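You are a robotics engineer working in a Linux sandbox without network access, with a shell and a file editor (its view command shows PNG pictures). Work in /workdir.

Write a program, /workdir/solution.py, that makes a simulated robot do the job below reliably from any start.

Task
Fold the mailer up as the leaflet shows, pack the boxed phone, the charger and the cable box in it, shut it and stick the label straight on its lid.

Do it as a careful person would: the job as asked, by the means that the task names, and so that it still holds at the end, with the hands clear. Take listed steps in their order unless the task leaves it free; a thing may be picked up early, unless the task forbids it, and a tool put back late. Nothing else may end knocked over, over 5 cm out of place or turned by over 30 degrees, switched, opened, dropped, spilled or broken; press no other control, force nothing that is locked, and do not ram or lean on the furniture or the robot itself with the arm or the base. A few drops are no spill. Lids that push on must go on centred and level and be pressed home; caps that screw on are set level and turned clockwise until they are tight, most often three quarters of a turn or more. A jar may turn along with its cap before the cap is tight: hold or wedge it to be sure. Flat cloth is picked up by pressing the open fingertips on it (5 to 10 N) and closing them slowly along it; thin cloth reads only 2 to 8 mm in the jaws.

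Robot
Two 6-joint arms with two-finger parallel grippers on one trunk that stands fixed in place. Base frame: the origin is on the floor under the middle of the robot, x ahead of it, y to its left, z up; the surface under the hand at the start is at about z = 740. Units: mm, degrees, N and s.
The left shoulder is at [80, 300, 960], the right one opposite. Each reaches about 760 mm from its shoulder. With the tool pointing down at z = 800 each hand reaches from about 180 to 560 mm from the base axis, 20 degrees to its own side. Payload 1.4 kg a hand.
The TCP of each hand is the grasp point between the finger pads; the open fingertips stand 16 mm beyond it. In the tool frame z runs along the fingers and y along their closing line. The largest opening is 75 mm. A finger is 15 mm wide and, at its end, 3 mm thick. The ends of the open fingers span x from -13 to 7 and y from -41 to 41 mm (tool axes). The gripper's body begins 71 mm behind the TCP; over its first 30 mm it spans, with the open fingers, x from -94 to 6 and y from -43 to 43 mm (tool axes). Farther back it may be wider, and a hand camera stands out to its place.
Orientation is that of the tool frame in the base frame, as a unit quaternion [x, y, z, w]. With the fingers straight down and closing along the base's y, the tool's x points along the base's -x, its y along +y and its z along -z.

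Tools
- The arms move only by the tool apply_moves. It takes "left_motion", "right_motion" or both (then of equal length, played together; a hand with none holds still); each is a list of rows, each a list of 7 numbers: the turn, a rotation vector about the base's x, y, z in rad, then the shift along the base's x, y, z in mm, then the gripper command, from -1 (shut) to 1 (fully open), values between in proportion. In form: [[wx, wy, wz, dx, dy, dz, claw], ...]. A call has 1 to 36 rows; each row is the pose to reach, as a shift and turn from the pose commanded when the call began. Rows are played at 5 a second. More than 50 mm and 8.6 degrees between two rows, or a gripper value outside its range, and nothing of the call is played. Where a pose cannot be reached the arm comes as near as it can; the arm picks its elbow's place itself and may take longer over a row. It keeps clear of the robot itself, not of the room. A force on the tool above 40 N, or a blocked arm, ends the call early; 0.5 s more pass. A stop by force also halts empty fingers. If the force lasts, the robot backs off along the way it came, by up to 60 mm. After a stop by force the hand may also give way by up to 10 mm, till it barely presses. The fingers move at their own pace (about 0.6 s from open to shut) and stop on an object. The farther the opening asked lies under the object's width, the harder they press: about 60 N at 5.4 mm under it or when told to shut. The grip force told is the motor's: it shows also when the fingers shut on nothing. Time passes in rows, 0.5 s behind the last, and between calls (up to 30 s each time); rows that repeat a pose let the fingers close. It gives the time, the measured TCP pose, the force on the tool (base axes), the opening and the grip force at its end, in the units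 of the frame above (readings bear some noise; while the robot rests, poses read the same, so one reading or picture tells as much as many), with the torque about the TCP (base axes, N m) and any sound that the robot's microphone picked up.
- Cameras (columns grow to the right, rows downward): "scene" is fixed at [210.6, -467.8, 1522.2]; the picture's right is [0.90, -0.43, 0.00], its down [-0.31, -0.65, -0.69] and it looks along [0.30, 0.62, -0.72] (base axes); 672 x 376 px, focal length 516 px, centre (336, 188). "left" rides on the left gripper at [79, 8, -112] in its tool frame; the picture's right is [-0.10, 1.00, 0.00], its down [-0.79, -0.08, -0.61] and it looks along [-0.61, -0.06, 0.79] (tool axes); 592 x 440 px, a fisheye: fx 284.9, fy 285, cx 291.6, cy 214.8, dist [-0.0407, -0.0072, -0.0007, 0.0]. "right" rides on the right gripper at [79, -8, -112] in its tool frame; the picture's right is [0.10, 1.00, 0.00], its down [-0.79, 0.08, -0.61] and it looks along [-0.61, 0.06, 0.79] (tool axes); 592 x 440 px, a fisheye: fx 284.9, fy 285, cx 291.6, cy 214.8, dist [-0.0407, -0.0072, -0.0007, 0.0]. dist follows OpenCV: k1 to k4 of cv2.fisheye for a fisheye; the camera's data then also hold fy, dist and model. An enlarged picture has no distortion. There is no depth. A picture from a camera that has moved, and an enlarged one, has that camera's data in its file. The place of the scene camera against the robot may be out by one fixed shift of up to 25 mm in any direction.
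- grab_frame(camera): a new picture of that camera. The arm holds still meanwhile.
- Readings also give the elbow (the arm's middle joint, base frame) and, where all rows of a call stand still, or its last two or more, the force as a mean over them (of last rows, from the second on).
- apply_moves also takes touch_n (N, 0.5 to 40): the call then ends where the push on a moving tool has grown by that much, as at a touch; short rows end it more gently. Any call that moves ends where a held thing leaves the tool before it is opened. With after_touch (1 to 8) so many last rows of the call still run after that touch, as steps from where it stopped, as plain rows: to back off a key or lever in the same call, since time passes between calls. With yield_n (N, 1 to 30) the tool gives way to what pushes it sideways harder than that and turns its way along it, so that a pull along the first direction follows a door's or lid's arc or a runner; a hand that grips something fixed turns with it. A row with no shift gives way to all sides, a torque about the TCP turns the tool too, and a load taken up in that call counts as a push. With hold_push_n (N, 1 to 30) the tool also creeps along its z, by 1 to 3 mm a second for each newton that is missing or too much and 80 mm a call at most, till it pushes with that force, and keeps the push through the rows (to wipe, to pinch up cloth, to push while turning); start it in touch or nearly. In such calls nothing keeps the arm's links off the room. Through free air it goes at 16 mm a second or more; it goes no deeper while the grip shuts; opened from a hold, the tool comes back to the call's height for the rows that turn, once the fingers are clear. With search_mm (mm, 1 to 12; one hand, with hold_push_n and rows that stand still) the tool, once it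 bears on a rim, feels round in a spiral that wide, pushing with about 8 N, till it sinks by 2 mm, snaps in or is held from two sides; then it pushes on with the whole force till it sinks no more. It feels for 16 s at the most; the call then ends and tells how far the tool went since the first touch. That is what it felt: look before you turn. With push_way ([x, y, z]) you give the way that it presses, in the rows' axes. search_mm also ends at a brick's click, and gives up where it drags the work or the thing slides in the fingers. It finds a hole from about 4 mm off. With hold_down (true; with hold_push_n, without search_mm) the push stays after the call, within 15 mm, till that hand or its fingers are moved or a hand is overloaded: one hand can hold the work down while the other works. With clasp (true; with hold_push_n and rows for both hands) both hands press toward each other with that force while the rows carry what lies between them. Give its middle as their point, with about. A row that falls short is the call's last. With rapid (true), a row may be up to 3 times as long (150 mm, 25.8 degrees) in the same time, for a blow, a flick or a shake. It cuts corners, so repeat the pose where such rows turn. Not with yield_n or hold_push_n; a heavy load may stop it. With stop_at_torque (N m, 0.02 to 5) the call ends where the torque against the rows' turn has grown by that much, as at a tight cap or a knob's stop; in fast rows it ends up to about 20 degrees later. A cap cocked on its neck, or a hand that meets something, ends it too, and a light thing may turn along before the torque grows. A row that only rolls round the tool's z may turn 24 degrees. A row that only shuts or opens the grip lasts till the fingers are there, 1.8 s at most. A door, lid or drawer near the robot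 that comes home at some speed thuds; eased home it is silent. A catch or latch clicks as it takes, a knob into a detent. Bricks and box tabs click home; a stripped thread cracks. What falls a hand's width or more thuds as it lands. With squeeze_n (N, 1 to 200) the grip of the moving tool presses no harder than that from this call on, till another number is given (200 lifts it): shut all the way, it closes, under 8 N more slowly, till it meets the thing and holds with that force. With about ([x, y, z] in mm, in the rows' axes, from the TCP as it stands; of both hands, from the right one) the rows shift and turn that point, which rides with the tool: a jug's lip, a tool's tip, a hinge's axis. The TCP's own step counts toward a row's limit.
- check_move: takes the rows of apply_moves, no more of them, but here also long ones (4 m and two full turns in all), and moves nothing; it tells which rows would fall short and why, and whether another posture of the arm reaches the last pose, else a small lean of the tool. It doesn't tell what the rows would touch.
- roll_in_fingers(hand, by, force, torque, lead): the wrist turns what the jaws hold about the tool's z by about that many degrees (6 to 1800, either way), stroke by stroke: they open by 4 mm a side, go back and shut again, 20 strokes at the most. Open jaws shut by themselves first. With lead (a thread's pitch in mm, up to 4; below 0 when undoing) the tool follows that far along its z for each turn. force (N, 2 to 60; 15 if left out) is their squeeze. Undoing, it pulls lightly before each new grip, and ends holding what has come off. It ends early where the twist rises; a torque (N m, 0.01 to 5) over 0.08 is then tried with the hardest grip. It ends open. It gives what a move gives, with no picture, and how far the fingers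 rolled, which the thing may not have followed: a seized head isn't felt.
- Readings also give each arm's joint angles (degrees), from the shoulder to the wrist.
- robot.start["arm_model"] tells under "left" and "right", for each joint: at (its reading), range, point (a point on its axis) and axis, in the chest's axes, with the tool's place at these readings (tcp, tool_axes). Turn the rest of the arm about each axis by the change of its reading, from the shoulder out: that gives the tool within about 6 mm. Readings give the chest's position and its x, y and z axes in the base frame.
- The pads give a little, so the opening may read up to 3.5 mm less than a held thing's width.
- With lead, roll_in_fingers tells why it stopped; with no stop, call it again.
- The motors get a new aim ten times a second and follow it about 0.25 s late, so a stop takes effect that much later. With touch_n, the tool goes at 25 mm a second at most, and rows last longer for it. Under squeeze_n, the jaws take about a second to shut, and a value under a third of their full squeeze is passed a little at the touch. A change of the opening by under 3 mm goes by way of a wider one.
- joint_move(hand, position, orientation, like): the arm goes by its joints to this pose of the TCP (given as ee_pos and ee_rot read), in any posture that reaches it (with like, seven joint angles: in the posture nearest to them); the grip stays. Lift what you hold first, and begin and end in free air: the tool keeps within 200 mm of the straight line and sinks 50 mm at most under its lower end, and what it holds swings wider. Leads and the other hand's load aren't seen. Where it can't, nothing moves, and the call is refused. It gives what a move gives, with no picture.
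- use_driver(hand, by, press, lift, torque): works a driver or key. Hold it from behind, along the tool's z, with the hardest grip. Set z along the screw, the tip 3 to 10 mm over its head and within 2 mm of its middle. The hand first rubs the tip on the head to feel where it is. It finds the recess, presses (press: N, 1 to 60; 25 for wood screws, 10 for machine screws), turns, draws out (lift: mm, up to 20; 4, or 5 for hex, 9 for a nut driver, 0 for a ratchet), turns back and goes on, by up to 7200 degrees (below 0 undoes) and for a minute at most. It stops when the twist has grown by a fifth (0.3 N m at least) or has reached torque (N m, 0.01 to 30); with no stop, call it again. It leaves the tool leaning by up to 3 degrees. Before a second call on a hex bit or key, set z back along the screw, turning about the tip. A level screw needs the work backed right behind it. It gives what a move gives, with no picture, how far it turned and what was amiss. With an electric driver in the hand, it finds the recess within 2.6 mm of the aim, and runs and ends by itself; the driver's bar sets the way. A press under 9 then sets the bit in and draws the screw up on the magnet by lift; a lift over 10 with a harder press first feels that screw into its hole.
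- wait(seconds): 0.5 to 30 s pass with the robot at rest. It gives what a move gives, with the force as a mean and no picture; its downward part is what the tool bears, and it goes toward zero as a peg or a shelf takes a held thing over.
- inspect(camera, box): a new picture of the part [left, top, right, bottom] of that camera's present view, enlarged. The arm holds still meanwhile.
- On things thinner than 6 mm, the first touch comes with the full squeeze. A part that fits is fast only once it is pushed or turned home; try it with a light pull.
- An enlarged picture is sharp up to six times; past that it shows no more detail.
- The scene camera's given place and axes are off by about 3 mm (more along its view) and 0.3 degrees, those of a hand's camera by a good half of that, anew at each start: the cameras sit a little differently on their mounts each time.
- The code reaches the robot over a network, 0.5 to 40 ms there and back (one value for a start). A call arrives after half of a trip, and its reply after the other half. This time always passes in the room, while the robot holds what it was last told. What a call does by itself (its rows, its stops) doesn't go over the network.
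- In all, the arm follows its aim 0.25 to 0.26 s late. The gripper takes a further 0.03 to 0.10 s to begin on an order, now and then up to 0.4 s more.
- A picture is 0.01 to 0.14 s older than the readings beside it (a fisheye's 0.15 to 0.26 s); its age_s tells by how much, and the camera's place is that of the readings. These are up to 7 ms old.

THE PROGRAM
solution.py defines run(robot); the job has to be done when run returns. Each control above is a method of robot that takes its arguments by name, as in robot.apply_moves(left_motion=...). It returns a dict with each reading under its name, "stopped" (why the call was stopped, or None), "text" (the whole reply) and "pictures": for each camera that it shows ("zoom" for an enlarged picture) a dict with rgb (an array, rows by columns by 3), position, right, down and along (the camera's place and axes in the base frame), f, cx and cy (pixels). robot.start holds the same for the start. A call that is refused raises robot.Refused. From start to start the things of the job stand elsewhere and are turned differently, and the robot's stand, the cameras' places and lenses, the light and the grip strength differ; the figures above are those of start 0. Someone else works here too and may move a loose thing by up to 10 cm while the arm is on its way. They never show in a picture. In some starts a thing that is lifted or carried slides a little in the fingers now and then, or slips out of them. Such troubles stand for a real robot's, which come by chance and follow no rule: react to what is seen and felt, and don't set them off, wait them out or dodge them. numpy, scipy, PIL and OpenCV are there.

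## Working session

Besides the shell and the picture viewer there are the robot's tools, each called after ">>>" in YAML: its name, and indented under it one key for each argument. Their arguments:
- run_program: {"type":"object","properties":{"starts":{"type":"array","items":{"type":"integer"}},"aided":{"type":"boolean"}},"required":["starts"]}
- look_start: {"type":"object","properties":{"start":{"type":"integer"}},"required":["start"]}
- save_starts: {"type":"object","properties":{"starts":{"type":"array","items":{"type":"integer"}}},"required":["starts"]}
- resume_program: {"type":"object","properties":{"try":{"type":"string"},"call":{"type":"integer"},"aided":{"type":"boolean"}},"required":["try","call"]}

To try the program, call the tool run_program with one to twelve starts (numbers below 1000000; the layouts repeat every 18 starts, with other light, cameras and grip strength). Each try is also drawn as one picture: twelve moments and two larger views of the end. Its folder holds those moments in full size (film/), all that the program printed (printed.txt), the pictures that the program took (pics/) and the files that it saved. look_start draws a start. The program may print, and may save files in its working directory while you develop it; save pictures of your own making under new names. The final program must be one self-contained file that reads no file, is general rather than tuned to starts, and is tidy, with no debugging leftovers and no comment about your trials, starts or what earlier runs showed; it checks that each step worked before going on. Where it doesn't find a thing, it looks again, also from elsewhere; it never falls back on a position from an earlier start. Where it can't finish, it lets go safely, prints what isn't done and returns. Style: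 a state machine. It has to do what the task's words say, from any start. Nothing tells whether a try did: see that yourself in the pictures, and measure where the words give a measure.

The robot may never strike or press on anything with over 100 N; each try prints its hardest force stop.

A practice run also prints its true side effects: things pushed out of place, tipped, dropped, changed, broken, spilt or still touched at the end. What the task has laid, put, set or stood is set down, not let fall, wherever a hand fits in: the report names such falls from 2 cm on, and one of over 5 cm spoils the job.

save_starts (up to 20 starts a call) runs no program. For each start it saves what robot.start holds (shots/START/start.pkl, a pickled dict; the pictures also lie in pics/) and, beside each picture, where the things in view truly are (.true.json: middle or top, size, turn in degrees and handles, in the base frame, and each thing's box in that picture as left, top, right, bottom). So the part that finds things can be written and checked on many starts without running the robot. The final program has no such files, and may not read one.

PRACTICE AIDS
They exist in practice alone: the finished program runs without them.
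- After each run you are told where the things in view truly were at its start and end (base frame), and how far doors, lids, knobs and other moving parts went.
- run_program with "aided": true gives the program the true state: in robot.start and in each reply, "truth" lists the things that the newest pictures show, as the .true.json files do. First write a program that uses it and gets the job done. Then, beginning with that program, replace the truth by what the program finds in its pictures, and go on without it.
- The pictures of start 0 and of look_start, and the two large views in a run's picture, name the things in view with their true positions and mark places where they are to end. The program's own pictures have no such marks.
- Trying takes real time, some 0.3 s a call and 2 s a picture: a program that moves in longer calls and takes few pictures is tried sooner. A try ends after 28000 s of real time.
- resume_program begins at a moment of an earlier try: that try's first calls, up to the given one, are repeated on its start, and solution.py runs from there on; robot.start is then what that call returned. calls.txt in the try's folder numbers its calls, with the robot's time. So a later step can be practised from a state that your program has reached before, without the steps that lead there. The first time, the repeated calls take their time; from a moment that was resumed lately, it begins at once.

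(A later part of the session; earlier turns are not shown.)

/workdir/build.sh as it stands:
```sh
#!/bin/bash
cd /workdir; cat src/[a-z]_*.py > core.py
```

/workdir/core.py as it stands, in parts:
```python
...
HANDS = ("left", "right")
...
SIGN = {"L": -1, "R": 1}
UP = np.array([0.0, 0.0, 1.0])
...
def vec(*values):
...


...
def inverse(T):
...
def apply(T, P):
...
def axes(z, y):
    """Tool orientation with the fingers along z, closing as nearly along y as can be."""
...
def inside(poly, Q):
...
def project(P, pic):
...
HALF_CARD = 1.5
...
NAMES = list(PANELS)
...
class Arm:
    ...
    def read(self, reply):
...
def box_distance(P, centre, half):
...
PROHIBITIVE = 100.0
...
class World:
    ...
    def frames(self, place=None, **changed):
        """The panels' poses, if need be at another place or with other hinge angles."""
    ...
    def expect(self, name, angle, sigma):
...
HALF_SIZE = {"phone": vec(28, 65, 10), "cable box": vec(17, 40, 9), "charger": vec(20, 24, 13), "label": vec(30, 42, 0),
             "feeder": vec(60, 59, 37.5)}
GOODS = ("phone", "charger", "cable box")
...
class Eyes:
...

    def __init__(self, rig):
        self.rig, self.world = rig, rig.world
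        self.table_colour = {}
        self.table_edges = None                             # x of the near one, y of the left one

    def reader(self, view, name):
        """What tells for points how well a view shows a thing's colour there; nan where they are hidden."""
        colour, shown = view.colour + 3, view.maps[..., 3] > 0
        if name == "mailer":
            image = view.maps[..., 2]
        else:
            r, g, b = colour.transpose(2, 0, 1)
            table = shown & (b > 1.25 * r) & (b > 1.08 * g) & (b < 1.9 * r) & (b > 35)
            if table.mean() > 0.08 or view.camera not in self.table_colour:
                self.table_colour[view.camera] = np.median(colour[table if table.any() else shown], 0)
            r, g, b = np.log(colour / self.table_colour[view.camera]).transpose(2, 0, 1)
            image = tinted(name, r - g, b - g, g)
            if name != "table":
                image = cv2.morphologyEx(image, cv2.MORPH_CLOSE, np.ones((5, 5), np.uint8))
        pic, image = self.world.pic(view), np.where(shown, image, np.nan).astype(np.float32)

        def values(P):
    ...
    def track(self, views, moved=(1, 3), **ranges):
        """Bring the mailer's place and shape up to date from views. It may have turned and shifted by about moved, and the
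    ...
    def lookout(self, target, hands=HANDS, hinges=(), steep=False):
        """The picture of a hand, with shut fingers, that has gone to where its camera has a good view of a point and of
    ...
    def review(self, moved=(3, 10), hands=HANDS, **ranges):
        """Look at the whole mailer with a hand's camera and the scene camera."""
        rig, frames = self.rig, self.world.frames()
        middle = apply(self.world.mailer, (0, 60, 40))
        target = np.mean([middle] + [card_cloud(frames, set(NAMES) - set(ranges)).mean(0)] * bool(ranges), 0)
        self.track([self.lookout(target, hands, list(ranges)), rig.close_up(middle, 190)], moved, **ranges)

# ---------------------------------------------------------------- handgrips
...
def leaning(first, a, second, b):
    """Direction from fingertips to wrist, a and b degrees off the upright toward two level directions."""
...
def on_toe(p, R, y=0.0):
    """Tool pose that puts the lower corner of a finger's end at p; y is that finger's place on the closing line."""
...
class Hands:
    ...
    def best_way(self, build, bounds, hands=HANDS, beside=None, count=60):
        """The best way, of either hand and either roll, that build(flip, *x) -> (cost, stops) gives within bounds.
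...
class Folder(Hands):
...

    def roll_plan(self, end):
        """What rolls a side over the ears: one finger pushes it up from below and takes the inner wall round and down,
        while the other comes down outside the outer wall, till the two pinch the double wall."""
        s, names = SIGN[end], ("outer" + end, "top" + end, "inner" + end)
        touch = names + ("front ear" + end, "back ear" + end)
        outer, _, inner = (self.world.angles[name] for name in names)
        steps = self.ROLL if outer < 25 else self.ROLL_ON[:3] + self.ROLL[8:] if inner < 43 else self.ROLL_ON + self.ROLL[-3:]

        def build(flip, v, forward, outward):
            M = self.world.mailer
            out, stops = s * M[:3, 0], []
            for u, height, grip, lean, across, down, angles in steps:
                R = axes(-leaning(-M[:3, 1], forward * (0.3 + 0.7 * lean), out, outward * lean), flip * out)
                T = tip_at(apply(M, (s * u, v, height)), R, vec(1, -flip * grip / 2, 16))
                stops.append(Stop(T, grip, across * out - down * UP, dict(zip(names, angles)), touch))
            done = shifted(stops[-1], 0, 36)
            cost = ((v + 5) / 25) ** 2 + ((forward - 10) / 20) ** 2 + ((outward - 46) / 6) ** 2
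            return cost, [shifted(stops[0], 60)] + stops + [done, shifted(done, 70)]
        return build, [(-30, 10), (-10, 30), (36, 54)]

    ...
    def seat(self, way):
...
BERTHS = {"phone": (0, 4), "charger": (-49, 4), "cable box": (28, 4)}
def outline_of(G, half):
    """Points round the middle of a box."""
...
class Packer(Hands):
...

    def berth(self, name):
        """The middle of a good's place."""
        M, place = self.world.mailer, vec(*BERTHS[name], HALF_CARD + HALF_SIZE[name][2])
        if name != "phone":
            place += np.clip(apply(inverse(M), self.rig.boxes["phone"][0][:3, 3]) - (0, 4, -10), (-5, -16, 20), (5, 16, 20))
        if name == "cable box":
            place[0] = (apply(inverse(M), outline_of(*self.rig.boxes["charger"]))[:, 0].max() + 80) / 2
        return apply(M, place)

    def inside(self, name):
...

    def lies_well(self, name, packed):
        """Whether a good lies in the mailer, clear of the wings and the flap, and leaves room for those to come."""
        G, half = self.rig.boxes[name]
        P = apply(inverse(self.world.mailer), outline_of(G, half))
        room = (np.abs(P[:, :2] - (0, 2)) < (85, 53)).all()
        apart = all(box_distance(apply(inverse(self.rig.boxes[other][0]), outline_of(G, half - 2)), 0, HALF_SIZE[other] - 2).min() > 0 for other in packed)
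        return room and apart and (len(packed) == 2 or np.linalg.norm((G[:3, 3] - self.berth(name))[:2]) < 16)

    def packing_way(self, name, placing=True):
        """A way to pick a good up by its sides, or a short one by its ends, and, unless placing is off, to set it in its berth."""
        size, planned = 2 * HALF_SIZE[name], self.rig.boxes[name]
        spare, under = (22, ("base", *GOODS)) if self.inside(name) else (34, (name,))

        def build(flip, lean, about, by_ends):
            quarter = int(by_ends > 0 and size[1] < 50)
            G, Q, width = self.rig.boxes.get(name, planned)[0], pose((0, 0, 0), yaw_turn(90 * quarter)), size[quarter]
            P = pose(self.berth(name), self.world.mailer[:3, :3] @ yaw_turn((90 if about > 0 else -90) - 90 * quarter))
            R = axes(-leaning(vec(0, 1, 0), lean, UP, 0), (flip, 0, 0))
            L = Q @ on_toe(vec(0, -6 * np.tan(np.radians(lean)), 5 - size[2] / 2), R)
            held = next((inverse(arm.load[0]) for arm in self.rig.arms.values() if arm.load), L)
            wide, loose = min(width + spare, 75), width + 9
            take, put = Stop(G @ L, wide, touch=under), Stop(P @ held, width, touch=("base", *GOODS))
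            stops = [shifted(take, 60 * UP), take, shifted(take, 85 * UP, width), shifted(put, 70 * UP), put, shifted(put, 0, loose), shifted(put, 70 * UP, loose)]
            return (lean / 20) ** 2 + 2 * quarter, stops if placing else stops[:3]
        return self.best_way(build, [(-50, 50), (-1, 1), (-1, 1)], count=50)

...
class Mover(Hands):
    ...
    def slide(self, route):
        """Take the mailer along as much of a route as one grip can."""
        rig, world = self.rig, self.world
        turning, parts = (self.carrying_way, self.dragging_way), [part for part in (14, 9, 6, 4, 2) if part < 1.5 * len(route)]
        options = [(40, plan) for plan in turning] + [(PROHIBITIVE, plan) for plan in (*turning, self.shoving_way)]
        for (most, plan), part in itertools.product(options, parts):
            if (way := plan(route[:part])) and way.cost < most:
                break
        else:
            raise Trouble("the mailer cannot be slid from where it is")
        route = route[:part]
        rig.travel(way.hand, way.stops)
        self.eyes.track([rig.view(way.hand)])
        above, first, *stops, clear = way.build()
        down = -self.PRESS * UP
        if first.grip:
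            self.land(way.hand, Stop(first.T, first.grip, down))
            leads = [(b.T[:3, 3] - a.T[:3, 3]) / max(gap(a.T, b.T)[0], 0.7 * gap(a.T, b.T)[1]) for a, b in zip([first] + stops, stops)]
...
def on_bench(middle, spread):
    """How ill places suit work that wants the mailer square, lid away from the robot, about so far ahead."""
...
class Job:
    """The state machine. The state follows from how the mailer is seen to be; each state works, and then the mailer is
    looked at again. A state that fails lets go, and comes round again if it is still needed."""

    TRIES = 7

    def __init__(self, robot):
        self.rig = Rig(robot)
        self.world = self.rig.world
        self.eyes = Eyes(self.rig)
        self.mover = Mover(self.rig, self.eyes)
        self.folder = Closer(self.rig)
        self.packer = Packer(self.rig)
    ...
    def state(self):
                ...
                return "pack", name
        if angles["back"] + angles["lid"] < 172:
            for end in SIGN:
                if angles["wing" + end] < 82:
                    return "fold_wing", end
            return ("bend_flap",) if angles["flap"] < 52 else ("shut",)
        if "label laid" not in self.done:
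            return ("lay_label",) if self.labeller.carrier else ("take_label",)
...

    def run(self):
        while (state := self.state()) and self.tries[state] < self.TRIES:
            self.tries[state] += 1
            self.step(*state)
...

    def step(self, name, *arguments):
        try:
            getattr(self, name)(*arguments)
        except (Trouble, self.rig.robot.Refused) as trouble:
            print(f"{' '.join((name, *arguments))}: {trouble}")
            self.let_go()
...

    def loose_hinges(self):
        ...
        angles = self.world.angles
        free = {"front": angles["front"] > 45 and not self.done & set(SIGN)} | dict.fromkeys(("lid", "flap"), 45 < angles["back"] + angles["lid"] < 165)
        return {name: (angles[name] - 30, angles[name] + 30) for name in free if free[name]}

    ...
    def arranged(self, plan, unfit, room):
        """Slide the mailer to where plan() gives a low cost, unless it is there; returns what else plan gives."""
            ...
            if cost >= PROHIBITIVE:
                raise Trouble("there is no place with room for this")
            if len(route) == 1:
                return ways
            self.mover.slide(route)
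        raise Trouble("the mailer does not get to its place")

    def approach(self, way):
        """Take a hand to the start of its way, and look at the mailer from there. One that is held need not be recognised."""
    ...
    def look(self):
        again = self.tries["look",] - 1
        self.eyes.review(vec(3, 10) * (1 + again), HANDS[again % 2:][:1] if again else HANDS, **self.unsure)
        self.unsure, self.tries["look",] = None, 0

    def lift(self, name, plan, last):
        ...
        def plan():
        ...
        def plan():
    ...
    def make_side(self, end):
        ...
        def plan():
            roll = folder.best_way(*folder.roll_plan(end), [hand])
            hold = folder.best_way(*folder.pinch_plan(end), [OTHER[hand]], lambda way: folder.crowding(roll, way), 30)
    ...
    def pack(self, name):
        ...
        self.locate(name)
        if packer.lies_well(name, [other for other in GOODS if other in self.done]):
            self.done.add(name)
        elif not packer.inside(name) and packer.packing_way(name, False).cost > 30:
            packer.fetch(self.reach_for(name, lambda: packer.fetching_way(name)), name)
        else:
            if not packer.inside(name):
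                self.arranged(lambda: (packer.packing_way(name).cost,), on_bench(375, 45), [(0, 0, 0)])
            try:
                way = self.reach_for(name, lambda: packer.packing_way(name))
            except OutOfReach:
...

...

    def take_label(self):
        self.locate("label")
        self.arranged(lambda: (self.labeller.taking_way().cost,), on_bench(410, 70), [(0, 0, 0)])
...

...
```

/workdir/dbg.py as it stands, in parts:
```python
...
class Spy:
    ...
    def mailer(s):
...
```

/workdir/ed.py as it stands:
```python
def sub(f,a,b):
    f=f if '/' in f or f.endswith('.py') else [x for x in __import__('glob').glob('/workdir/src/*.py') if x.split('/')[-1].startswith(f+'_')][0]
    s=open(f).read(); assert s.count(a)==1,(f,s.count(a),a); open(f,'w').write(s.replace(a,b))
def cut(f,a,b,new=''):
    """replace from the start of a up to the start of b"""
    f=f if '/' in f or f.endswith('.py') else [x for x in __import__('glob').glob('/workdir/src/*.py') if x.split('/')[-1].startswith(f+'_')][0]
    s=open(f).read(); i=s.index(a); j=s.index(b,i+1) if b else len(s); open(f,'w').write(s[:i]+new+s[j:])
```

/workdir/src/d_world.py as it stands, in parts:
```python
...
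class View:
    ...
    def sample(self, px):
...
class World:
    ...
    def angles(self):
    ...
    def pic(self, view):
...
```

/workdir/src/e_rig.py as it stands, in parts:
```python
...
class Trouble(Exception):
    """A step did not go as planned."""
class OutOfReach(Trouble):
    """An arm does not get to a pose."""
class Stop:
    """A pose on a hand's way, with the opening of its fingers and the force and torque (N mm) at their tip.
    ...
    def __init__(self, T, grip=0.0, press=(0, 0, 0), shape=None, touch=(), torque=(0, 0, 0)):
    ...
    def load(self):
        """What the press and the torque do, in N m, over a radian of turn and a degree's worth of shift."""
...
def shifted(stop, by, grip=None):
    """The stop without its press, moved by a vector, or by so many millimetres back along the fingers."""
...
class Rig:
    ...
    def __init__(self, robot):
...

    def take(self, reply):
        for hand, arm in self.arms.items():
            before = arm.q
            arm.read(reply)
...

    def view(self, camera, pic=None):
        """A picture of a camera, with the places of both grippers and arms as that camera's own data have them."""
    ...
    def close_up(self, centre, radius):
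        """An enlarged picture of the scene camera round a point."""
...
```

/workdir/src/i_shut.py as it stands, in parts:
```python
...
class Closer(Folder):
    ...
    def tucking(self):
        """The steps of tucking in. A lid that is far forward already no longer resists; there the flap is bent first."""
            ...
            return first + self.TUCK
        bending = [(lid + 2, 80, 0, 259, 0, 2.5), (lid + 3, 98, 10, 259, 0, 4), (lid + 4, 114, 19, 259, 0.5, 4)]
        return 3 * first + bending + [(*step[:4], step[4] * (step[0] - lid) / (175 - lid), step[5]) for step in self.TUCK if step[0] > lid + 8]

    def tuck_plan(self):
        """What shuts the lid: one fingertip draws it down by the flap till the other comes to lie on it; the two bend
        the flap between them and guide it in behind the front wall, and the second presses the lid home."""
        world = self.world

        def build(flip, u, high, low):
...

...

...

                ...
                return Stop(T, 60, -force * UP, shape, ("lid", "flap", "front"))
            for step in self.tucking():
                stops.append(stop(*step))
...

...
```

View /workdir/tmp.png

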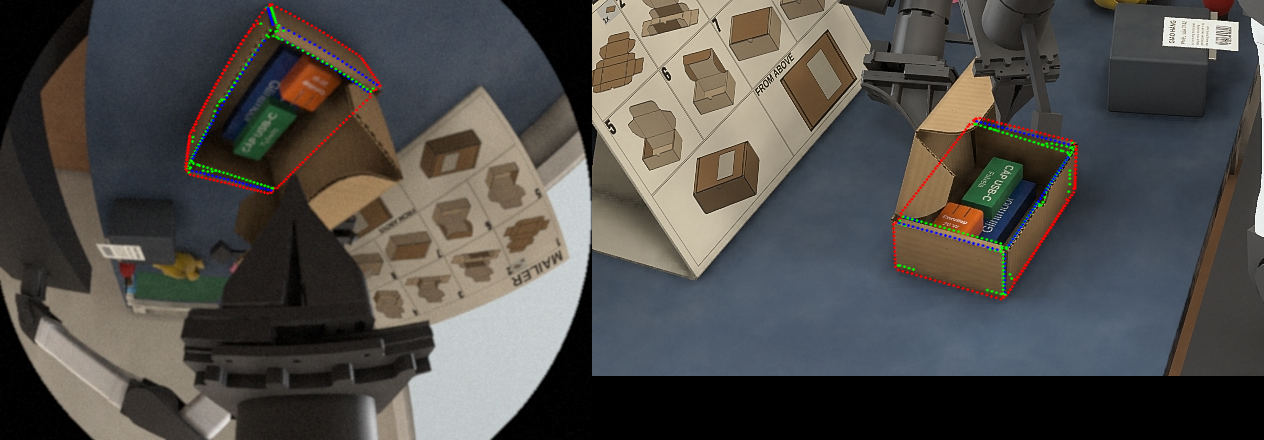

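```bash
cd /workdir; export OMP_NUM_THREADS=1; sed -n '/^class View/,/def edge_strength/p' src/d_world.py; cat > t_cov.py <<'E'
from tt import *
import glob,re
for run in [f'097_start{s}' for s in (45,47,41,52,53,37,36,50,51)]+['095_start28','091_start5','091_start0']:
    lines=open(f'runs/{run}/log.txt').read().splitlines(); seen=False
    for i,l in enumerate(lines):
        if l.startswith('===== shut'): seen=True
        if seen and l.startswith('===== look'):
            t=[x for x in lines[i:i+12] if x.startswith('track')]
            seen=False
            if not t: continue
            n=int(t[0].split()[1])
            try: job,views,rec=load(run,n)
            except Exception as e: print(run,n,'no record'); continue
            w=job.world
            try: job.eyes.track(views,rec['moved'],**rec['ranges'])
            except Trouble as e: print(e)
            P=apply(w.mailer,vec(*itertools.product(np.arange(-70,71,7),np.arange(-42,43,7),(60,))))
            out=[]
            for v in views:
                m=v.sample(project(P,w.pic(v))[None])[0]
                out.append(f"{v.camera} n={m[:,3].sum():.0f} card={(m[:,2]*m[:,3]).sum()/max(m[:,3].sum(),1):.2f}")
            print(run,n,'true lid',rec['true'].get('lid'),'est',round(w.angles['lid']),*out)
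E
python t_cov.py; sed -n 1,25p src/k_move.py; grep -n 'self.heard\|self.busy *=\|def __init__' src/e_rig.py; sed -n '/def footing/,/def /p' src/d_world.py
```

```text
class View:
    """A picture with the maps that edges are looked for in. Grippers, arms (as balls) and goods may hide them."""

    def __init__(self, camera, pic, hands, balls, q=None, way=None, goods=()):
        self.camera, self.raw, self.q, self.way = camera, pic, q, way
        self.hands, self.balls, self.goods = hands, balls, goods
        self.rest = np.zeros(6)
        self.colour = cv2.GaussianBlur(pic["rgb"].astype(np.float32), (0, 0), 0.7)
        r, g, b = self.colour.transpose(2, 0, 1)
        total = r + g + b + 25
        hue = (g - b) / np.maximum(r - b, 4)
        card = (np.clip(((r - b) / total - 0.03) / 0.05, 0, 1) * np.clip((hue - 0.4) / 0.08, 0, 1)
                * np.clip((0.95 - hue) / 0.1, 0, 1) * np.clip((total - 110) / 40, 0, 1))
        warmth = (r - b) / 110 / np.sqrt(np.maximum(cv2.blur(total, (9, 9)), 100) / 400)
        self.maps = np.dstack([np.sqrt(total / 400), warmth, card, self.unmasked()]).astype(np.float32)

    def unmasked(self):
        pic = self.raw
        mask = np.zeros(pic["rgb"].shape[:2], np.uint8)
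        for T, opening in self.hands:
            for hull in gripper_hulls(opening):
                P = apply(T, hull)
                P = np.concatenate([p + (P - p) * f for p in P for f in (0.25, 0.5, 1)])
                P = P[(P - pic["position"]) @ pic["along"] > 5]
                if len(P) > 3:
                    cv2.fillConvexPoly(mask, cv2.convexHull(np.clip(project(P, pic), -3000, 3000).astype(np.int32)), 1)
        for centre, radius in self.balls:
            sight = unit(centre - pic["position"])
            across = unit(cross(sight, pic["down"]))
            P = centre + radius * np.array([across * c + cross(sight, across) * s for c, s, _ in map(polar, range(0, 360, 30))])
            if sight @ pic["along"] > 0.3:
                cv2.fillConvexPoly(mask, cv2.convexHull(np.clip(project(P, pic), -3000, 3000).astype(np.int32)), 1)
        free = 1 - cv2.dilate(mask, np.ones((7, 7), np.uint8))
        free[:2] = free[-2:] = free[:, :2] = free[:, -2:] = 0
        if "dist" in pic:
            y, x = np.mgrid[:free.shape[0], :free.shape[1]]
            free[np.hypot(x - pic["cx"], y - pic["cy"]) > 0.98 * pic["f"]] = 0
        return free

    def sample(self, px):
        grid = px.astype(np.float32).reshape(-1, px.shape[-2], 2)
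        return cv2.remap(self.maps, grid[..., 0], grid[..., 1], cv2.INTER_LINEAR).reshape(*px.shape[:-1], 4)

    def tip_mark(self, T):
        """How far, in the frame T of its shut gripper, the camera sits from its given place, by the fingertip's outline."""
        depth = np.arange(2, 22, 1.5)
        sides = [np.column_stack([np.full(len(depth), 6.5), s * (1.7 + 0.155 * depth), 16 - depth]) for s in (1, -1)]
        end = np.array([(6.5, y, 14.4) for y in (-0.6, -0.3, 0, 0.3, 0.6)])
        outward = np.concatenate([np.tile((0, s, 0), (len(depth), 1)) for s in (1, -1)] + [np.tile((0.5, 0, 0.9), (5, 1))])
        camera = apply(inverse(T), self.raw["position"])
        up = unit(cross(vec(0, 1, 0), TIP - camera))
        shifts = np.array([(0, y, 0) + up * h for y in np.arange(-4, 4.1, 0.2) for h in np.arange(-4, 4.1, 0.25)])
        colours = []
        for s in (1, -1):
            P = np.concatenate([*sides, end]) + 0.8 * s * outward - shifts[:, None]
            px = project(apply(T, P.reshape(-1, 3)), self.raw).astype(np.float32).reshape(len(shifts), -1, 2)
            colours.append(cv2.remap(self.colour, px[..., 0], px[..., 1], cv2.INTER_LINEAR))
        body = project(apply(T, [(6.5, y, -14) for y in (-3, 3)]), self.raw).astype(int)
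        grey = self.colour[body[:, 1], body[:, 0]].mean(0)
        contrast = np.linalg.norm(colours[0] - grey, axis=-1) - np.linalg.norm(colours[1] - grey, axis=-1)
        score = contrast[:, :-5].mean(1) + 0.5 * contrast[:, -5:].mean(1)
        return shifts[np.argmax(score)] if contrast[np.argmax(score), -5:].mean() > 30 else None

    def edge_strength(self, pic, Q, X, kind, reach):

# ---------------------------------------------------------------- finding room for the work

EARS = [name for name in NAMES if "ear" in name]


class Mover(Hands):
    """Slides the mailer over the table, to where the next piece of work can be reached and has room."""

    STEPS = vec(10, 15, 15)                                 # between the places that are tried: yaw, x, y
    PRESS = 8.0

    def __init__(self, rig, eyes):
        super().__init__(rig)
        self.eyes = eyes

    def distances(self, names):
        """A map of how far the things named are from what slides over the table."""
        gaps = [np.full(TABLE_GRID.shape[:2], 999.0)]
        for G, half in (self.rig.boxes[name] for name in names if name in self.rig.boxes):
            gaps += [box_distance(apply(inverse(G), TABLE_GRID + (self.world.table + z) * UP), 0, half) for z in (10, 40, 75)]
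        return np.min(gaps, 0).astype(np.float32)

    def hindrance(self, places, loose, room):
        """For each of the places, how much harder it is to pass than bare table, and what it lacks of room for the hands
16:    def __init__(self, T, grip=0.0, press=(0, 0, 0), shape=None, touch=(), torque=(0, 0, 0)):
42:    def __init__(self, robot):
47:        self.heard = ""
48:        self.busy = set()                                   # hands that hold or press something
318:        self.heard += " ".join(line for line in reply["text"].splitlines() if "sound" in line or "heard" in line)
    def footing(self, p, boxes):
        """The height of what a good at p lies on: the table, the mailer's floor or the phone."""
        height = self.table + 2 * HALF_CARD * (np.abs(apply(inverse(self.mailer), p)[:2]) < (90, 57)).all()
        if "phone" in boxes and (np.abs(apply(inverse(boxes["phone"][0]), p)) < boxes["phone"][1])[:2].all():
            height += 2 * boxes["phone"][1][2]
        return height

    def reset(self, k, value, sigma):
```

```bash
cd /workdir; export OMP_NUM_THREADS=1; sed -i 's/lines=open(f\(.*\)).read().splitlines()/lines=[x.strip() for x in open(f\1)]/; s/lines\[i:i+12\]/lines[i:i+40]/' t_cov.py; python t_cov.py
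```

```text
097_start45 609 true lid 20 est 93 left n=272 card=0.15 scene n=273 card=0.27
097_start47 601 true lid 91 est 87 right n=273 card=0.99 scene n=93 card=0.97
097_start41 713 true lid 91 est 90 right n=273 card=0.98 scene n=144 card=0.85
097_start52 653 true lid 86 est 82 right n=273 card=0.98 scene n=203 card=1.00
097_start53 616 true lid 91 est 91 left n=272 card=0.99 scene n=9 card=1.00
097_start37 654 true lid 87 est 87 right n=273 card=0.98 scene n=273 card=0.88
097_start36 637 true lid 24 est 22 right n=256 card=0.35 scene n=87 card=0.50
097_start36 653 true lid 24 est 23 left n=273 card=0.46 scene n=273 card=0.37
097_start36 688 true lid 77 est 77 left n=259 card=0.99 scene n=200 card=0.88
097_start36 698 true lid 78 est 77 left n=273 card=0.98 scene n=271 card=0.90
097_start36 727 true lid 81 est 80 right n=204 card=0.96 scene n=251 card=0.98
097_start50 555 true lid 54 est 54 right n=273 card=0.85 scene n=0 card=0.00
097_start51 586 true lid 53 est 52 left n=261 card=0.97 scene n=55 card=0.11
095_start28 608 true lid 91 est 89 right n=249 card=0.99 scene n=266 card=0.99
091_start5 596 true lid 95 est 93 right n=271 card=0.99 scene n=271 card=0.98
091_start0 583 true lid 53 est 52 right n=273 card=0.90 scene n=0 card=0.00
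091_start0 613 true lid 54 est 53 right n=273 card=0.92 scene n=38 card=1.00
091_start0 645 true lid 54 est 53 left n=273 card=0.80 scene n=199 card=0.72
091_start0 674 true lid 57 est 57 left n=273 card=0.95 scene n=180 card=0.72
```

```bash
cd /workdir; export OMP_NUM_THREADS=1; grep -n 'clock' dbg.py fake.py | cut -c1-150 | head -5; sed -n 38,62p src/e_rig.py; cat > e1.py <<'E'
from ed import *
# tucking: the steps are chosen once, when the way is planned
sub('i', '''the flap between them and guide it in behind the front wall, and the second presses the lid home."""
        world = self.world
''', '''the flap between them and guide it in behind the front wall, and the second presses the lid home."""
        world, steps = self.world, self.tucking()
''')
sub('i', "for step in self.tucking():", "for step in steps:")
sub('i', '''        bending = [(lid + 2, 80, 0, 259, 0, 2.5), (lid + 3, 98, 10, 259, 0, 4), (lid + 4, 114, 19, 259, 0.5, 4)]
        return 3 * first + bending + [(*step[:4], step[4] * (step[0] - lid) / (175 - lid), step[5]) for step in self.TUCK if step[0] > lid + 8]
''', '''        bending = [(lid + 2, 80, 0, 259, 0, 2.5), (lid + 3, 98, 10, 259, 0, 3.5), (lid + 4, 118, 19, 259, 0.5, 3.5)]
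        onward = [(angle, bend + 6, lean, v, down * (angle - lid) / (175 - lid), back) for angle, bend, lean, v, down, back in self.TUCK if angle > lid + 8]
        return 3 * first + bending * int(lid > 125) + onward
''')
open('src/i_shut.py','a').write('''
    def home_way(self):
        """A way to press home a lid whose flap is in."""
        def build(flip, u, aside, forward):
            M, shape = self.world.mailer, {"back": 90, "lid": 90, "flap": 90}
            R = axes(-leaning(M[:3, 0], aside, -M[:3, 1], forward), flip * M[:3, 1])
            down = Stop(on_toe(apply(self.world.frames(**shape)["lid"], (u, 208, -HALF_CARD)), R), 0, -12 * UP, shape, NAMES)
            return (u / 30) ** 2 + (aside / 20) ** 2 + (forward / 20) ** 2, [shifted(down, 65), down]
        return self.best_way(build, [(-30, 30), (-25, 25), (-10, 25)], HANDS, None, 30)
''')
# goods ride with the mailer
sub('h', '''    def berth(self, name):
        """The middle of a good's place."""
        M, place = self.world.mailer, vec(*BERTHS[name], HALF_CARD + HALF_SIZE[name][2])
        if name != "phone":
            place += np.clip(apply(inverse(M), self.rig.boxes["phone"][0][:3, 3]) - (0, 4, -10), (-5, -16, 20), (5, 16, 20))
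        if name == "cable box":
            place[0] = (apply(inverse(M), outline_of(*self.rig.boxes["charger"]))[:, 0].max() + 80) / 2
        return apply(M, place)
''', '''    def __init__(self, rig):
        super().__init__(rig)
        self.stowed = {}                                    # poses of the packed goods in the mailer's frame

    def stow(self, name):
        self.stowed[name] = inverse(self.world.mailer) @ self.rig.boxes[name][0]

    def carry_along(self):
        """The packed goods have gone with the mailer."""
        for name, G in self.stowed.items():
            self.rig.boxes[name] = self.world.mailer @ G, HALF_SIZE[name]

    def berth(self, name):
        """The middle of a good's place."""
        place = vec(*BERTHS[name], HALF_CARD + HALF_SIZE[name][2])
        if name != "phone":
            place += np.clip(self.stowed["phone"][:3, 3] - (0, 4, -10), (-5, -16, 20), (5, 16, 20))
        if name == "cable box":
            place[0] = (outline_of(self.stowed["charger"], HALF_SIZE["charger"])[:, 0].max() + 80) / 2
        return apply(self.world.mailer, place)
''')
cut('h', "    def lies_well(", "    def packing_way(", '''    def lies_well(self, name):
        """Whether a good lies in the mailer, clear of the wings and the flap, and leaves room for those to come."""
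        G, half = self.rig.boxes[name]
        within = inverse(self.world.mailer) @ G
        room = (np.abs(outline_of(within, half)[:, :2] - (0, 2)) < (85, 53)).all()
        apart = all(box_distance(outline_of(inverse(B) @ within, half - 2), 0, HALF_SIZE[other] - 2).min() > 0 for other, B in self.stowed.items())
        return room and apart and (name == "cable box" or np.linalg.norm((G[:3, 3] - self.berth(name))[:2]) < 16)

''')
sub('z', '''        if packer.lies_well(name, [other for other in GOODS if other in self.done]):
            self.done.add(name)
''', '''        if packer.lies_well(name):
            packer.stow(name)
            self.done.add(name)
''')
sub('z', '''            if not packer.inside(name):
                self.arranged(lambda: (packer.packing_way(name).cost,), on_bench(375, 45), [(0, 0, 0)])
            try:
                way =''', '''            try:
                if not packer.inside(name):
                    self.arranged(lambda: (packer.packing_way(name).cost,), on_bench(375, 45), [(0, 0, 0)])
                way =''')
sub('z', '''                raise Trouble("there is no place with room for this")
            if len(route) == 1:
                return ways
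            self.mover.slide(route)
''', '''                raise OutOfReach("there is no place with room for this")
            if len(route) == 1:
                return ways
            try:
                self.mover.slide(route)
            except OutOfReach:
                cost, *ways = plan()
                if cost >= PROHIBITIVE:
                    raise
                return ways
            self.packer.carry_along()
''')
sub('k', 'raise Trouble("the mailer cannot be slid', 'raise OutOfReach("the mailer cannot be slid')
sub('z', '''        try:
            getattr(self, name)(*arguments)
''', '''        self.packer.carry_along()
        try:
            getattr(self, name)(*arguments)
''')
# the lid
sub('z', '''        if angles["back"] + angles["lid"] < 172:
            for end in SIGN:
                if angles["wing" + end] < 82:
                    return "fold_wing", end
            return ("bend_flap",) if angles["flap"] < 52 else ("shut",)
''', '''        if "lid" not in self.done:
            if self.lid() < 100:
                for end in SIGN:
                    if angles["wing" + end] < 82:
                        return "fold_wing", end
                if angles["flap"] < 52:
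                    return ("bend_flap",)
            return ("shut",) if self.lid() < 160 else ("press_lid",)
''')
sub('z', '''    def run(self):
        while (state := self.state()) and self.tries[state] < self.TRIES:
''', '''    def lid(self):
        """The lid's angle from the table behind the mailer; a shut one has 180 degrees."""
        return self.world.angles["back"] + self.world.angles["lid"]

    def run(self):
        while (state := self.state()) and self.tries[state] < self.TRIES and self.rig.clock < self.PATIENCE[bool("lid" in self.done)]:
''')
sub('z', "    TRIES = 7\n", "    TRIES = 7\n    PATIENCE = 1650, 1850                                   # seconds after which no step is begun, with the lid open and shut\n")
sub('z', '45 < angles["back"] + angles["lid"] < 165', '45 < self.lid() < 160')
sub('z', '''        self.eyes.review(vec(3, 10) * (1 + again), HANDS[again % 2:][:1] if again else HANDS, **self.unsure)
        self.unsure, self.tries["look",] = None, 0
''', '''        views = self.eyes.review(vec(3, 10) * (1 + again), HANDS[again % 2:][:1] if again else HANDS, **self.unsure)
        if "lid" not in self.done and self.lid() > 160 and not self.eyes.covered(views):
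            self.world.expect("lid", 20, 8)
            self.unsure = dict(lid=(-33, 63), flap=(24, 99))
            self.eyes.track(views, **self.unsure)
        self.unsure, self.tries["look",] = None, 0
''')
sub('z', '''    def take_label(self):
''', '''    def press_lid(self):
        """Press home a lid that stands proud, and come round again."""
        if self.lid() > (176, 174, 171)[min(self.tries["press_lid",], 3) - 1]:
            self.done.add("lid")
            return
        way = self.folder.home_way()
        if way.cost >= PROHIBITIVE:
            raise Trouble("the lid is out of reach")
        self.approach(way)
        self.unsure = dict(lid=(45, 93))
        self.folder.seat(way)
        self.world.expect("lid", 180 - self.world.angles["back"], 4)

    def take_label(self):
''')
sub('f', '''        self.track([self.lookout(target, hands, list(ranges)), rig.close_up(middle, 190)], moved, **ranges)
''', '''        views = [self.lookout(target, hands, list(ranges)), rig.close_up(middle, 190)]
        self.track(views, moved, **ranges)
        return views

    def covered(self, views):
        """Whether card hides the goods. By its edges alone, an open mailer may pass for a shut one."""
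        P = apply(self.world.mailer, vec(*itertools.product(range(-70, 71, 7), range(-42, 43, 7), (60,))))
        card, free = np.concatenate([view.sample(project(P, self.world.pic(view))[None])[0] for view in views]).T[2:]
        return card @ free >= 0.65 * free.sum()
''')
sub('e', '''    def take(self, reply):
''', '''    def take(self, reply):
        self.clock = reply.get("clock", self.clock)
''')
sub('e', '''        self.heard = ""
''', '''        self.heard, self.clock = "", 0.0
''')
E
python e1.py; ./build.sh; ./lg.sh 097_start48 262 342 'outerR|topR|innerR|beR|feR' | cut -c1-150 | grep -v 'withdraw\|pinch' | head -50
```

```text
dbg.py:27:            if 'clock' in r: s.last=r
dbg.py:29:            ex=[l for l in r['text'].splitlines() if not l.startswith(('left_','right_','left joints','right joints','chest','clock','taken'
dbg.py:48:    key=np.array([rep['clock'],*rep['left_ee_pos'],*rep['right_ee_pos']])
dbg.py:50:    pickle.dump((st,r.n,r.truth,start),open('/workdir/ck/'+'_'.join(f'{x:.2f}' for x in key)+'.pkl','wb')); print(f' CK{tag}{r.n} t{rep["clo
dbg.py:54:        if s['clock']<0.01: return Job(Spy(robot)),False
    """Moves the hands to true poses, making up for the joints' offsets and friction, and takes the pictures."""

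    MOST_LEAD = 112.0                                       # of a command over the fingertip; with more, the arm counts as blocked

    def __init__(self, robot):
        self.robot = robot
        self.arms = {hand: Arm(robot.start, hand) for hand in HANDS}
        self.world = World(self.arms)
        self.goal = {hand: None for hand in HANDS}
        self.heard = ""
        self.busy = set()                                   # hands that hold or press something
        self.boxes = {"crossbar": CROSSBAR}                 # what stands about: its pose and half size
        self.clutter = []                                   # things of unknown shape: their top, a map of the distance from them
        self.known = collections.defaultdict(list)          # what searches for ways have found before
        self.rng = np.random.default_rng(0)

    def here(self, hand):
        return self.goal[hand] or Stop(self.world.tool(hand), self.arms[hand].grip)

    def posture(self, hand, stops=None):
        stops = stops or [Stop(self.world.tool(hand), self.arms[hand].opening)]
        return Posture(self.arms[hand], self.arms[hand].solve(np.array([s.T for s in stops])), [s.grip for s in stops])

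    def commanded(self, hand, stops):
        """The postures that the robot is told to take for these stops. It keeps these clear of itself, not the true ones."""
262 braced R[146 -16 88] e[-2 2 -1] felt[1 0 1] innerR=7 topR=8 outerR=52 feR=86 beR=87 390  104 -92  0
263 braced R[120 -17 101 ] e[-2 2 1 ] felt[0 0 0] innerR=6 topR=7 outerR=68 feR=87 beR=87 390  104 -92  0
264 braced R[95 -17 104] e[-3 1 2] felt[0 0 1] innerR=6 topR=6 outerR=82 feR=89 beR=88 390  104 -92  0
265 braced R[83 -18 96] e[-1 0 0] felt[0 0 0] o10/0 innerR=7 topR=8 feR=90 outerR=90 beR=90 390  104 -92  0
266 braced R[80 -19 84] e[-4 -1 4] felt[-1 1 -3] o42/0 innerR=13 topR=28 feR=90 outerR=90 beR=90 390  104 -92  0
267 braced R[83 -18 65] e[-2 0 3] felt[0 0 -4] o57/0 topR=46 innerR=12 feR=90 outerR=90 beR=90 390  104 -92  0
268 braced R[80 -18 62] e[-6 0 2] felt[0 0 -5] o37/1 topR=59 innerR=12 feR=89 outerR=85 beR=89 390  104 -92  0
269 braced R[86 -18 58] e[-2 0 0] felt[-1 1 -7] o25/2 topR=72 innerR=9 feR=89 outerR=80 beR=88 390  104 -92  0
270 braced R[92 -19 56] e[4 -1 5] felt[-3 1 -12] o25/0 topR=79 innerR=9 feR=88 outerR=75 beR=87 390  104 -92  0
272 braced R[95 -18 51 ] e[8 0 9] felt[-2 0 -12] o25/3 topR=97 innerR=8 feR=88 outerR=69 beR=96 390  104 -92  0
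273 braced R[90 -18 52] e[4 0 24] felt[-2 1 -13] o29/0 topR=95 innerR=9 feR=88 outerR=76 beR=123 390  104 -92  0
274 braced R[92 -20 52] e[6 -2 36] felt[-4 1 -15] o33/0 topR=95 innerR=10 feR=88 outerR=77 beR=126 390  104 -92  0
275 braced R[87 -19 53] e[-2 -1 36] felt[-3 1 -13] o23/3 topR=95 innerR=9 feR=88 outerR=77 beR=125 390  104 -92  0
276 lock R[87 -18 53] e[-6 0 32] felt[-2 1 -12] topR=99 innerR=4 feR=88 outerR=74 beR=109 390  104 -92  0
277 roll R[100 -19 53] e[7 -1 32] felt[-4 0 -13] o36/0 topR=97 innerR=7 outerR=75 feR=93 beR=113 390  104 -92  0
278 roll R[94 -18 89] e[1 0 -2] felt[0 0 1] o36/0 innerR=2 topR=65 feR=88 outerR=69 beR=87 390  104 -92  0
===== look
track 283  422/525 d[-2 4 -12]
===== make_side R
track 286  123/147 d[-2 4 -12]
track 291  197/226 d[-2 5 -11]
292 braced R[134 -16 68] e[-2 -2 1] felt[2 0 2] o62/0 innerR=2 topR=66 outerR=50 feR=84 beR=87 390  105 -93  0
293 braced R[95 -15 72] e[-5 0 3] felt[1 0 0] o62/0 innerR=2 topR=66 outerR=71 feR=87 beR=87 390  105 -92  0
294 braced R[76 -14 70] e[-4 0 2] felt[0 0 1] o62/1 innerR=2 topR=56 outerR=88 feR=89 beR=89 390  105 -92  0
295 braced R[87 -18 58 ] e[2 1 -4] felt[0 0 -1] o56/0 innerR=5 topR=88 feR=87 outerR=72 beR=87 390  105 -92  0
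296 braced R[91 -20 53 ] e[4 -1 -7] felt[0 0 -1] o37/0 topR=92 innerR=5 feR=88 outerR=77 beR=87 390  105 -92  0
297 braced R[91 -19 52 ] e[3 1 -6] felt[0 0 -5] o26/3 topR=92 innerR=9 feR=88 outerR=81 beR=91 390  105 -92  0
298 braced R[89 -21 49 ] e[0 0 -2] felt[0 0 -8] o26/5 topR=91 innerR=9 feR=89 outerR=85 beR=98 390  105 -92  0
300 braced R[82 -20 48] e[-5 1 5] felt[0 1 -9] o26/9 topR=89 innerR=16 feR=90 outerR=90 beR=109 390  105 -92  0
301 braced R[83 -20 49] e[-4 1 20] felt[-1 1 -12] o29/0 topR=91 innerR=13 feR=90 outerR=90 beR=109 390  105 -92  0
302 braced R[85 -22 48] e[0 0 32] felt[-3 2 -14] o33/0 topR=91 innerR=16 feR=90 outerR=90 beR=109 390  105 -92  0
303 braced R[84 -21 48] e[-5 1 31] felt[-2 1 -12] o24/10 topR=88 innerR=23 feR=90 outerR=90 beR=107 390  105 -92  0
304 lock R[90 -21 44] e[-3 1 23] felt[-2 1 -9] o12/23 topR=98 feR=90 outerR=90 innerR=61 beR=92 390  105 -92  0
306 lock R[90 -21 46] e[0 0 0] felt[0 0 5] o12/23 topR=99 feR=90 outerR=90 innerR=60 beR=90 390  105 -92  0
307 let_go R[89 -21 45] e[0 0 0] felt[0 0 0] o34/0 topR=85 innerR=42 feR=89 outerR=86 beR=89 390  105 -92  0
309 let_go L[-43 -59 28 ] e[0 0 0] felt[0 0 0] o24/0 innerR=33 topR=58 feR=81 outerR=51 beR=87 390  105 -92  0
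===== look
track 313  287/339 d[-2 4 -13]
===== make_side R
track 316  129/148 d[-3 4 -13]
track 321  156/212 d[-3 8 -12] feR:79!84
322 braced R[135 -13 69] e[-1 0 2] felt[0 0 1] o62/0 topR=58 innerR=33 outerR=49 feR=84 beR=87 385  105 -92  0
323 braced R[93 -8 81] e[-7 5 12] felt[-2 0 -1] o62/0 innerR=33 topR=61 outerR=66 feR=87 beR=87 385  105 -92  0
324 braced R[68 -7 84] e[-12 6 17] felt[-1 0 -1] o62/0 topR=63 innerR=33 outerR=88 feR=89 beR=89 385  105 -92  0
325 braced R[81 -6 68] e[-3 11 7 ] felt[0 -1 -2] o56/0 innerR=38 topR=77 feR=84 outerR=48 beR=81 385  105 -92  0
326 braced R[83 -8 65] e[-4 10 5] felt[0 -1 -3] o37/0 innerR=37 topR=77 feR=85 outerR=54 beR=89 385  105 -92  0
327 braced R[88 -7 61] e[0 12 4] felt[-1 -1 -7] o25/0 innerR=37 topR=78 feR=85 outerR=52 beR=85 385  105 -92  0
328 braced R[90 -9 59] e[2 10 8] felt[-3 0 -11] o25/0 innerR=35 topR=80 feR=85 outerR=52 beR=84 385  105 -92  0
330 braced R[85 -7 56] e[-2 13 14] felt[-2 0 -12] o24/0 innerR=34 topR=81 feR=86 outerR=54 beR=91 385  105 -92  0
331 braced R[80 -7 54] e[-6 13 25] felt[-1 0 -13] o29/0 innerR=55 topR=63 feR=106 outerR=58 beR=110 385  105 -92  0
```

```bash
cd /workdir; export OMP_NUM_THREADS=1; cat > e2.py <<'E'
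from ed import *
sub('i', "bending * int(lid > 125)", "bending")
sub('g', '''    def roll_plan(self, end):
        """What rolls a side over the ears: one finger pushes it up from below and takes the inner wall round and down,
        while the other comes down outside the outer wall, till the two pinch the double wall."""
''', '''    def roll_plan(self, end, otherwise):
        """What rolls a side over the ears: one finger pushes it up from below and takes the inner wall round and down,
        while the other comes down outside the outer wall, till the two pinch the double wall. There are two ways to go on
        with a half open side; otherwise asks for the one that suits it less."""
''')
sub('g', "if inner < 43 else", "if (inner < 43) != otherwise else")
sub('z', "*folder.roll_plan(end), [hand]", '*folder.roll_plan(end, self.tries["make_side", end] in (4, 6)), [hand]')
sub('z', 'self.PATIENCE[bool("lid" in self.done)]', 'self.PATIENCE["lid" in self.done]')
E
python e2.py; ./build.sh; cat t_job.py; (FOLDED=1 timeout 200 python t_job.py "[5,14]" > tj1.txt 2>&1 &  timeout 280 python t_job.py "[12]" > tj2.txt 2>&1; wait); tail -n 16 tj1.txt | cut -c1-150; tail -n 22 tj2.txt | cut -c1-150
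```

```text
"""kinematic run of the whole state machine on layouts: python t_job.py 0,1,2 [last state]"""
from fake import *
import sys,traceback
ROOMS=pickle.load(open('rooms.pkl','rb'))
def sim_job(n):
    job=fake_job(n); rig=job.rig; w=job.world; e=job.eyes; flat=card_cloud(w.frames())
    e.table_edges=(flat[:,0].min()+8,max(rig.boxes[g][0][1,3] for g in GOODS)+50)
    if n in ROOMS: _,boxes,rig.clutter,e.table_edges=ROOMS[n]; rig.boxes['leaflet']=boxes['leaflet']
    else: rig.boxes['leaflet']=pose(vec(flat[:,0].max()+35,0,740),turn([0,-50,0]))@pose((190,0,-30)),vec(190,210,30)
    job.done.add('survey'); e.track=lambda *a,**k:None; rig.view=rig.close_up=lambda *a,**k:1; rig.settle=lambda *a,**k:0; rig.take=lambda r:None
    rig.robot.r.wait=lambda **k:{'text':'','stopped':None}; e.find_good=e.find_label=lambda *a,**k:True; e.held_label=lambda v,L:L; e.held_good=lambda v,n,G:G; e.gauge_height=lambda *a:0; e.gauge_label=lambda *a:0; e.spot=lambda *a,**k:job.labeller.place() if a[-1] else None
    take=job.packer.take
    def tk(way,name):
        rig.width=2*HALF_SIZE[name][0]; take(way,name); rig.width=0
    job.packer.take=tk
    def send(rows,options):
        rig.rows=getattr(rig,'rows',0)+len(rows)+2.5
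        for h,(c,g,way) in rows[-1].items():
            a=rig.arms[h]; a.command,a.grip,a.way,a.opening,a.squeeze=c,g,way,max(g,3*(h in rig.busy or g==0 and a.opening>2),getattr(rig,'width',0),2*a.load[1][0] if a.load else 0),10
            a.q=(a.solve(rig.goal[h].T)-w.offset(h)+LASH*way) if rig.goal[h] else c-SAG-FRICTION*way; a.reading=a.forward(a.q)
        rig.heard='click'
    rig.send=send
    for h in sorted(HANDS,key=lambda h:SIDE[h]*w.tool(h)[1,3]): rig.park(h)
    return job
def one(n):
    sys.stdout=open('/dev/null','w')
    job=sim_job(n); w=job.world; out=[f'{n}:{w.place.astype(int)}']; real=job.step; slide=job.mover.slide; T0=time.process_time()
    if os.environ.get('FOLDED'):
        w.x[30:33]=-90,380,np.clip(w.place[2],-60,60); job.done|={'L','R'}
        for k,v in dict(front=88,back=88,lid=-15,flap=9).items(): w.expect(k,v,1)
        for e in SIGN:
            for k,v in (('outer',90),('top',80),('inner',100),('front ear',88),('back ear',88)): w.expect(k+e,v,1)
    def sl(route):
        slide(route); m=job.mover; P=card_cloud(w.frames()); P=P[P[:,2]<770]
        out.append(f'>{np.array([wrap(w.place[0]),*w.place[1:]]).astype(int)}'+''.join(f'!{g[:3]}' for g in GOODS if g not in job.done and any(box_distance(apply(inverse(job.rig.boxes[g][0]),card_cloud(w.frames(place=tuple(p)))),0,job.rig.boxes[g][1]).min()<1 for p in route[:14])))
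    job.mover.slide=sl
    def step(*s):
        t=time.process_time(); job.now=s; getattr(job,s[0])(*s[1:]); s[0]=='look' or out.append(''.join(s)+f'({time.process_time()-t:.0f})')
        if len(sys.argv)>2 and s[0]==sys.argv[2]: raise KeyboardInterrupt
    job.step=step
    try: job.run()
    except KeyboardInterrupt: pass
    except Exception as x: out.append(f'FAIL {job.now} '+(str(x) if isinstance(x,Trouble) else traceback.format_exc()[-600:]))
    return ' '.join(' '.join(out).split()).replace('[ ','[')+f' cpu{time.process_time()-T0:.0f}'
if __name__=='__main__':
    from multiprocessing import Pool
    for o in Pool(2).imap(one,eval(sys.argv[1])): print(o,flush=True)
5:[-56 356 -121] packphone(2) packphone(0) packcharger(2) packcharger(0) packcable box(2) packcable box(0) fold_wingL(4) fold_wingR(4) shut(5) FAIL ('
14:[14 352 -63] packphone(2) packphone(0) packcharger(3) packcharger(0) packcable box(2) packcable box(0) fold_wingL(4) fold_wingR(4) shut(3) FAIL ('l
12:[-84 263 167] >[-84 248 152] lift_flap(29) raise_back(3) >[-84 383 92] lift_front(4) crimp_back(3) raise_front(3) make_sideL(35) make_sideR(23) pac
```

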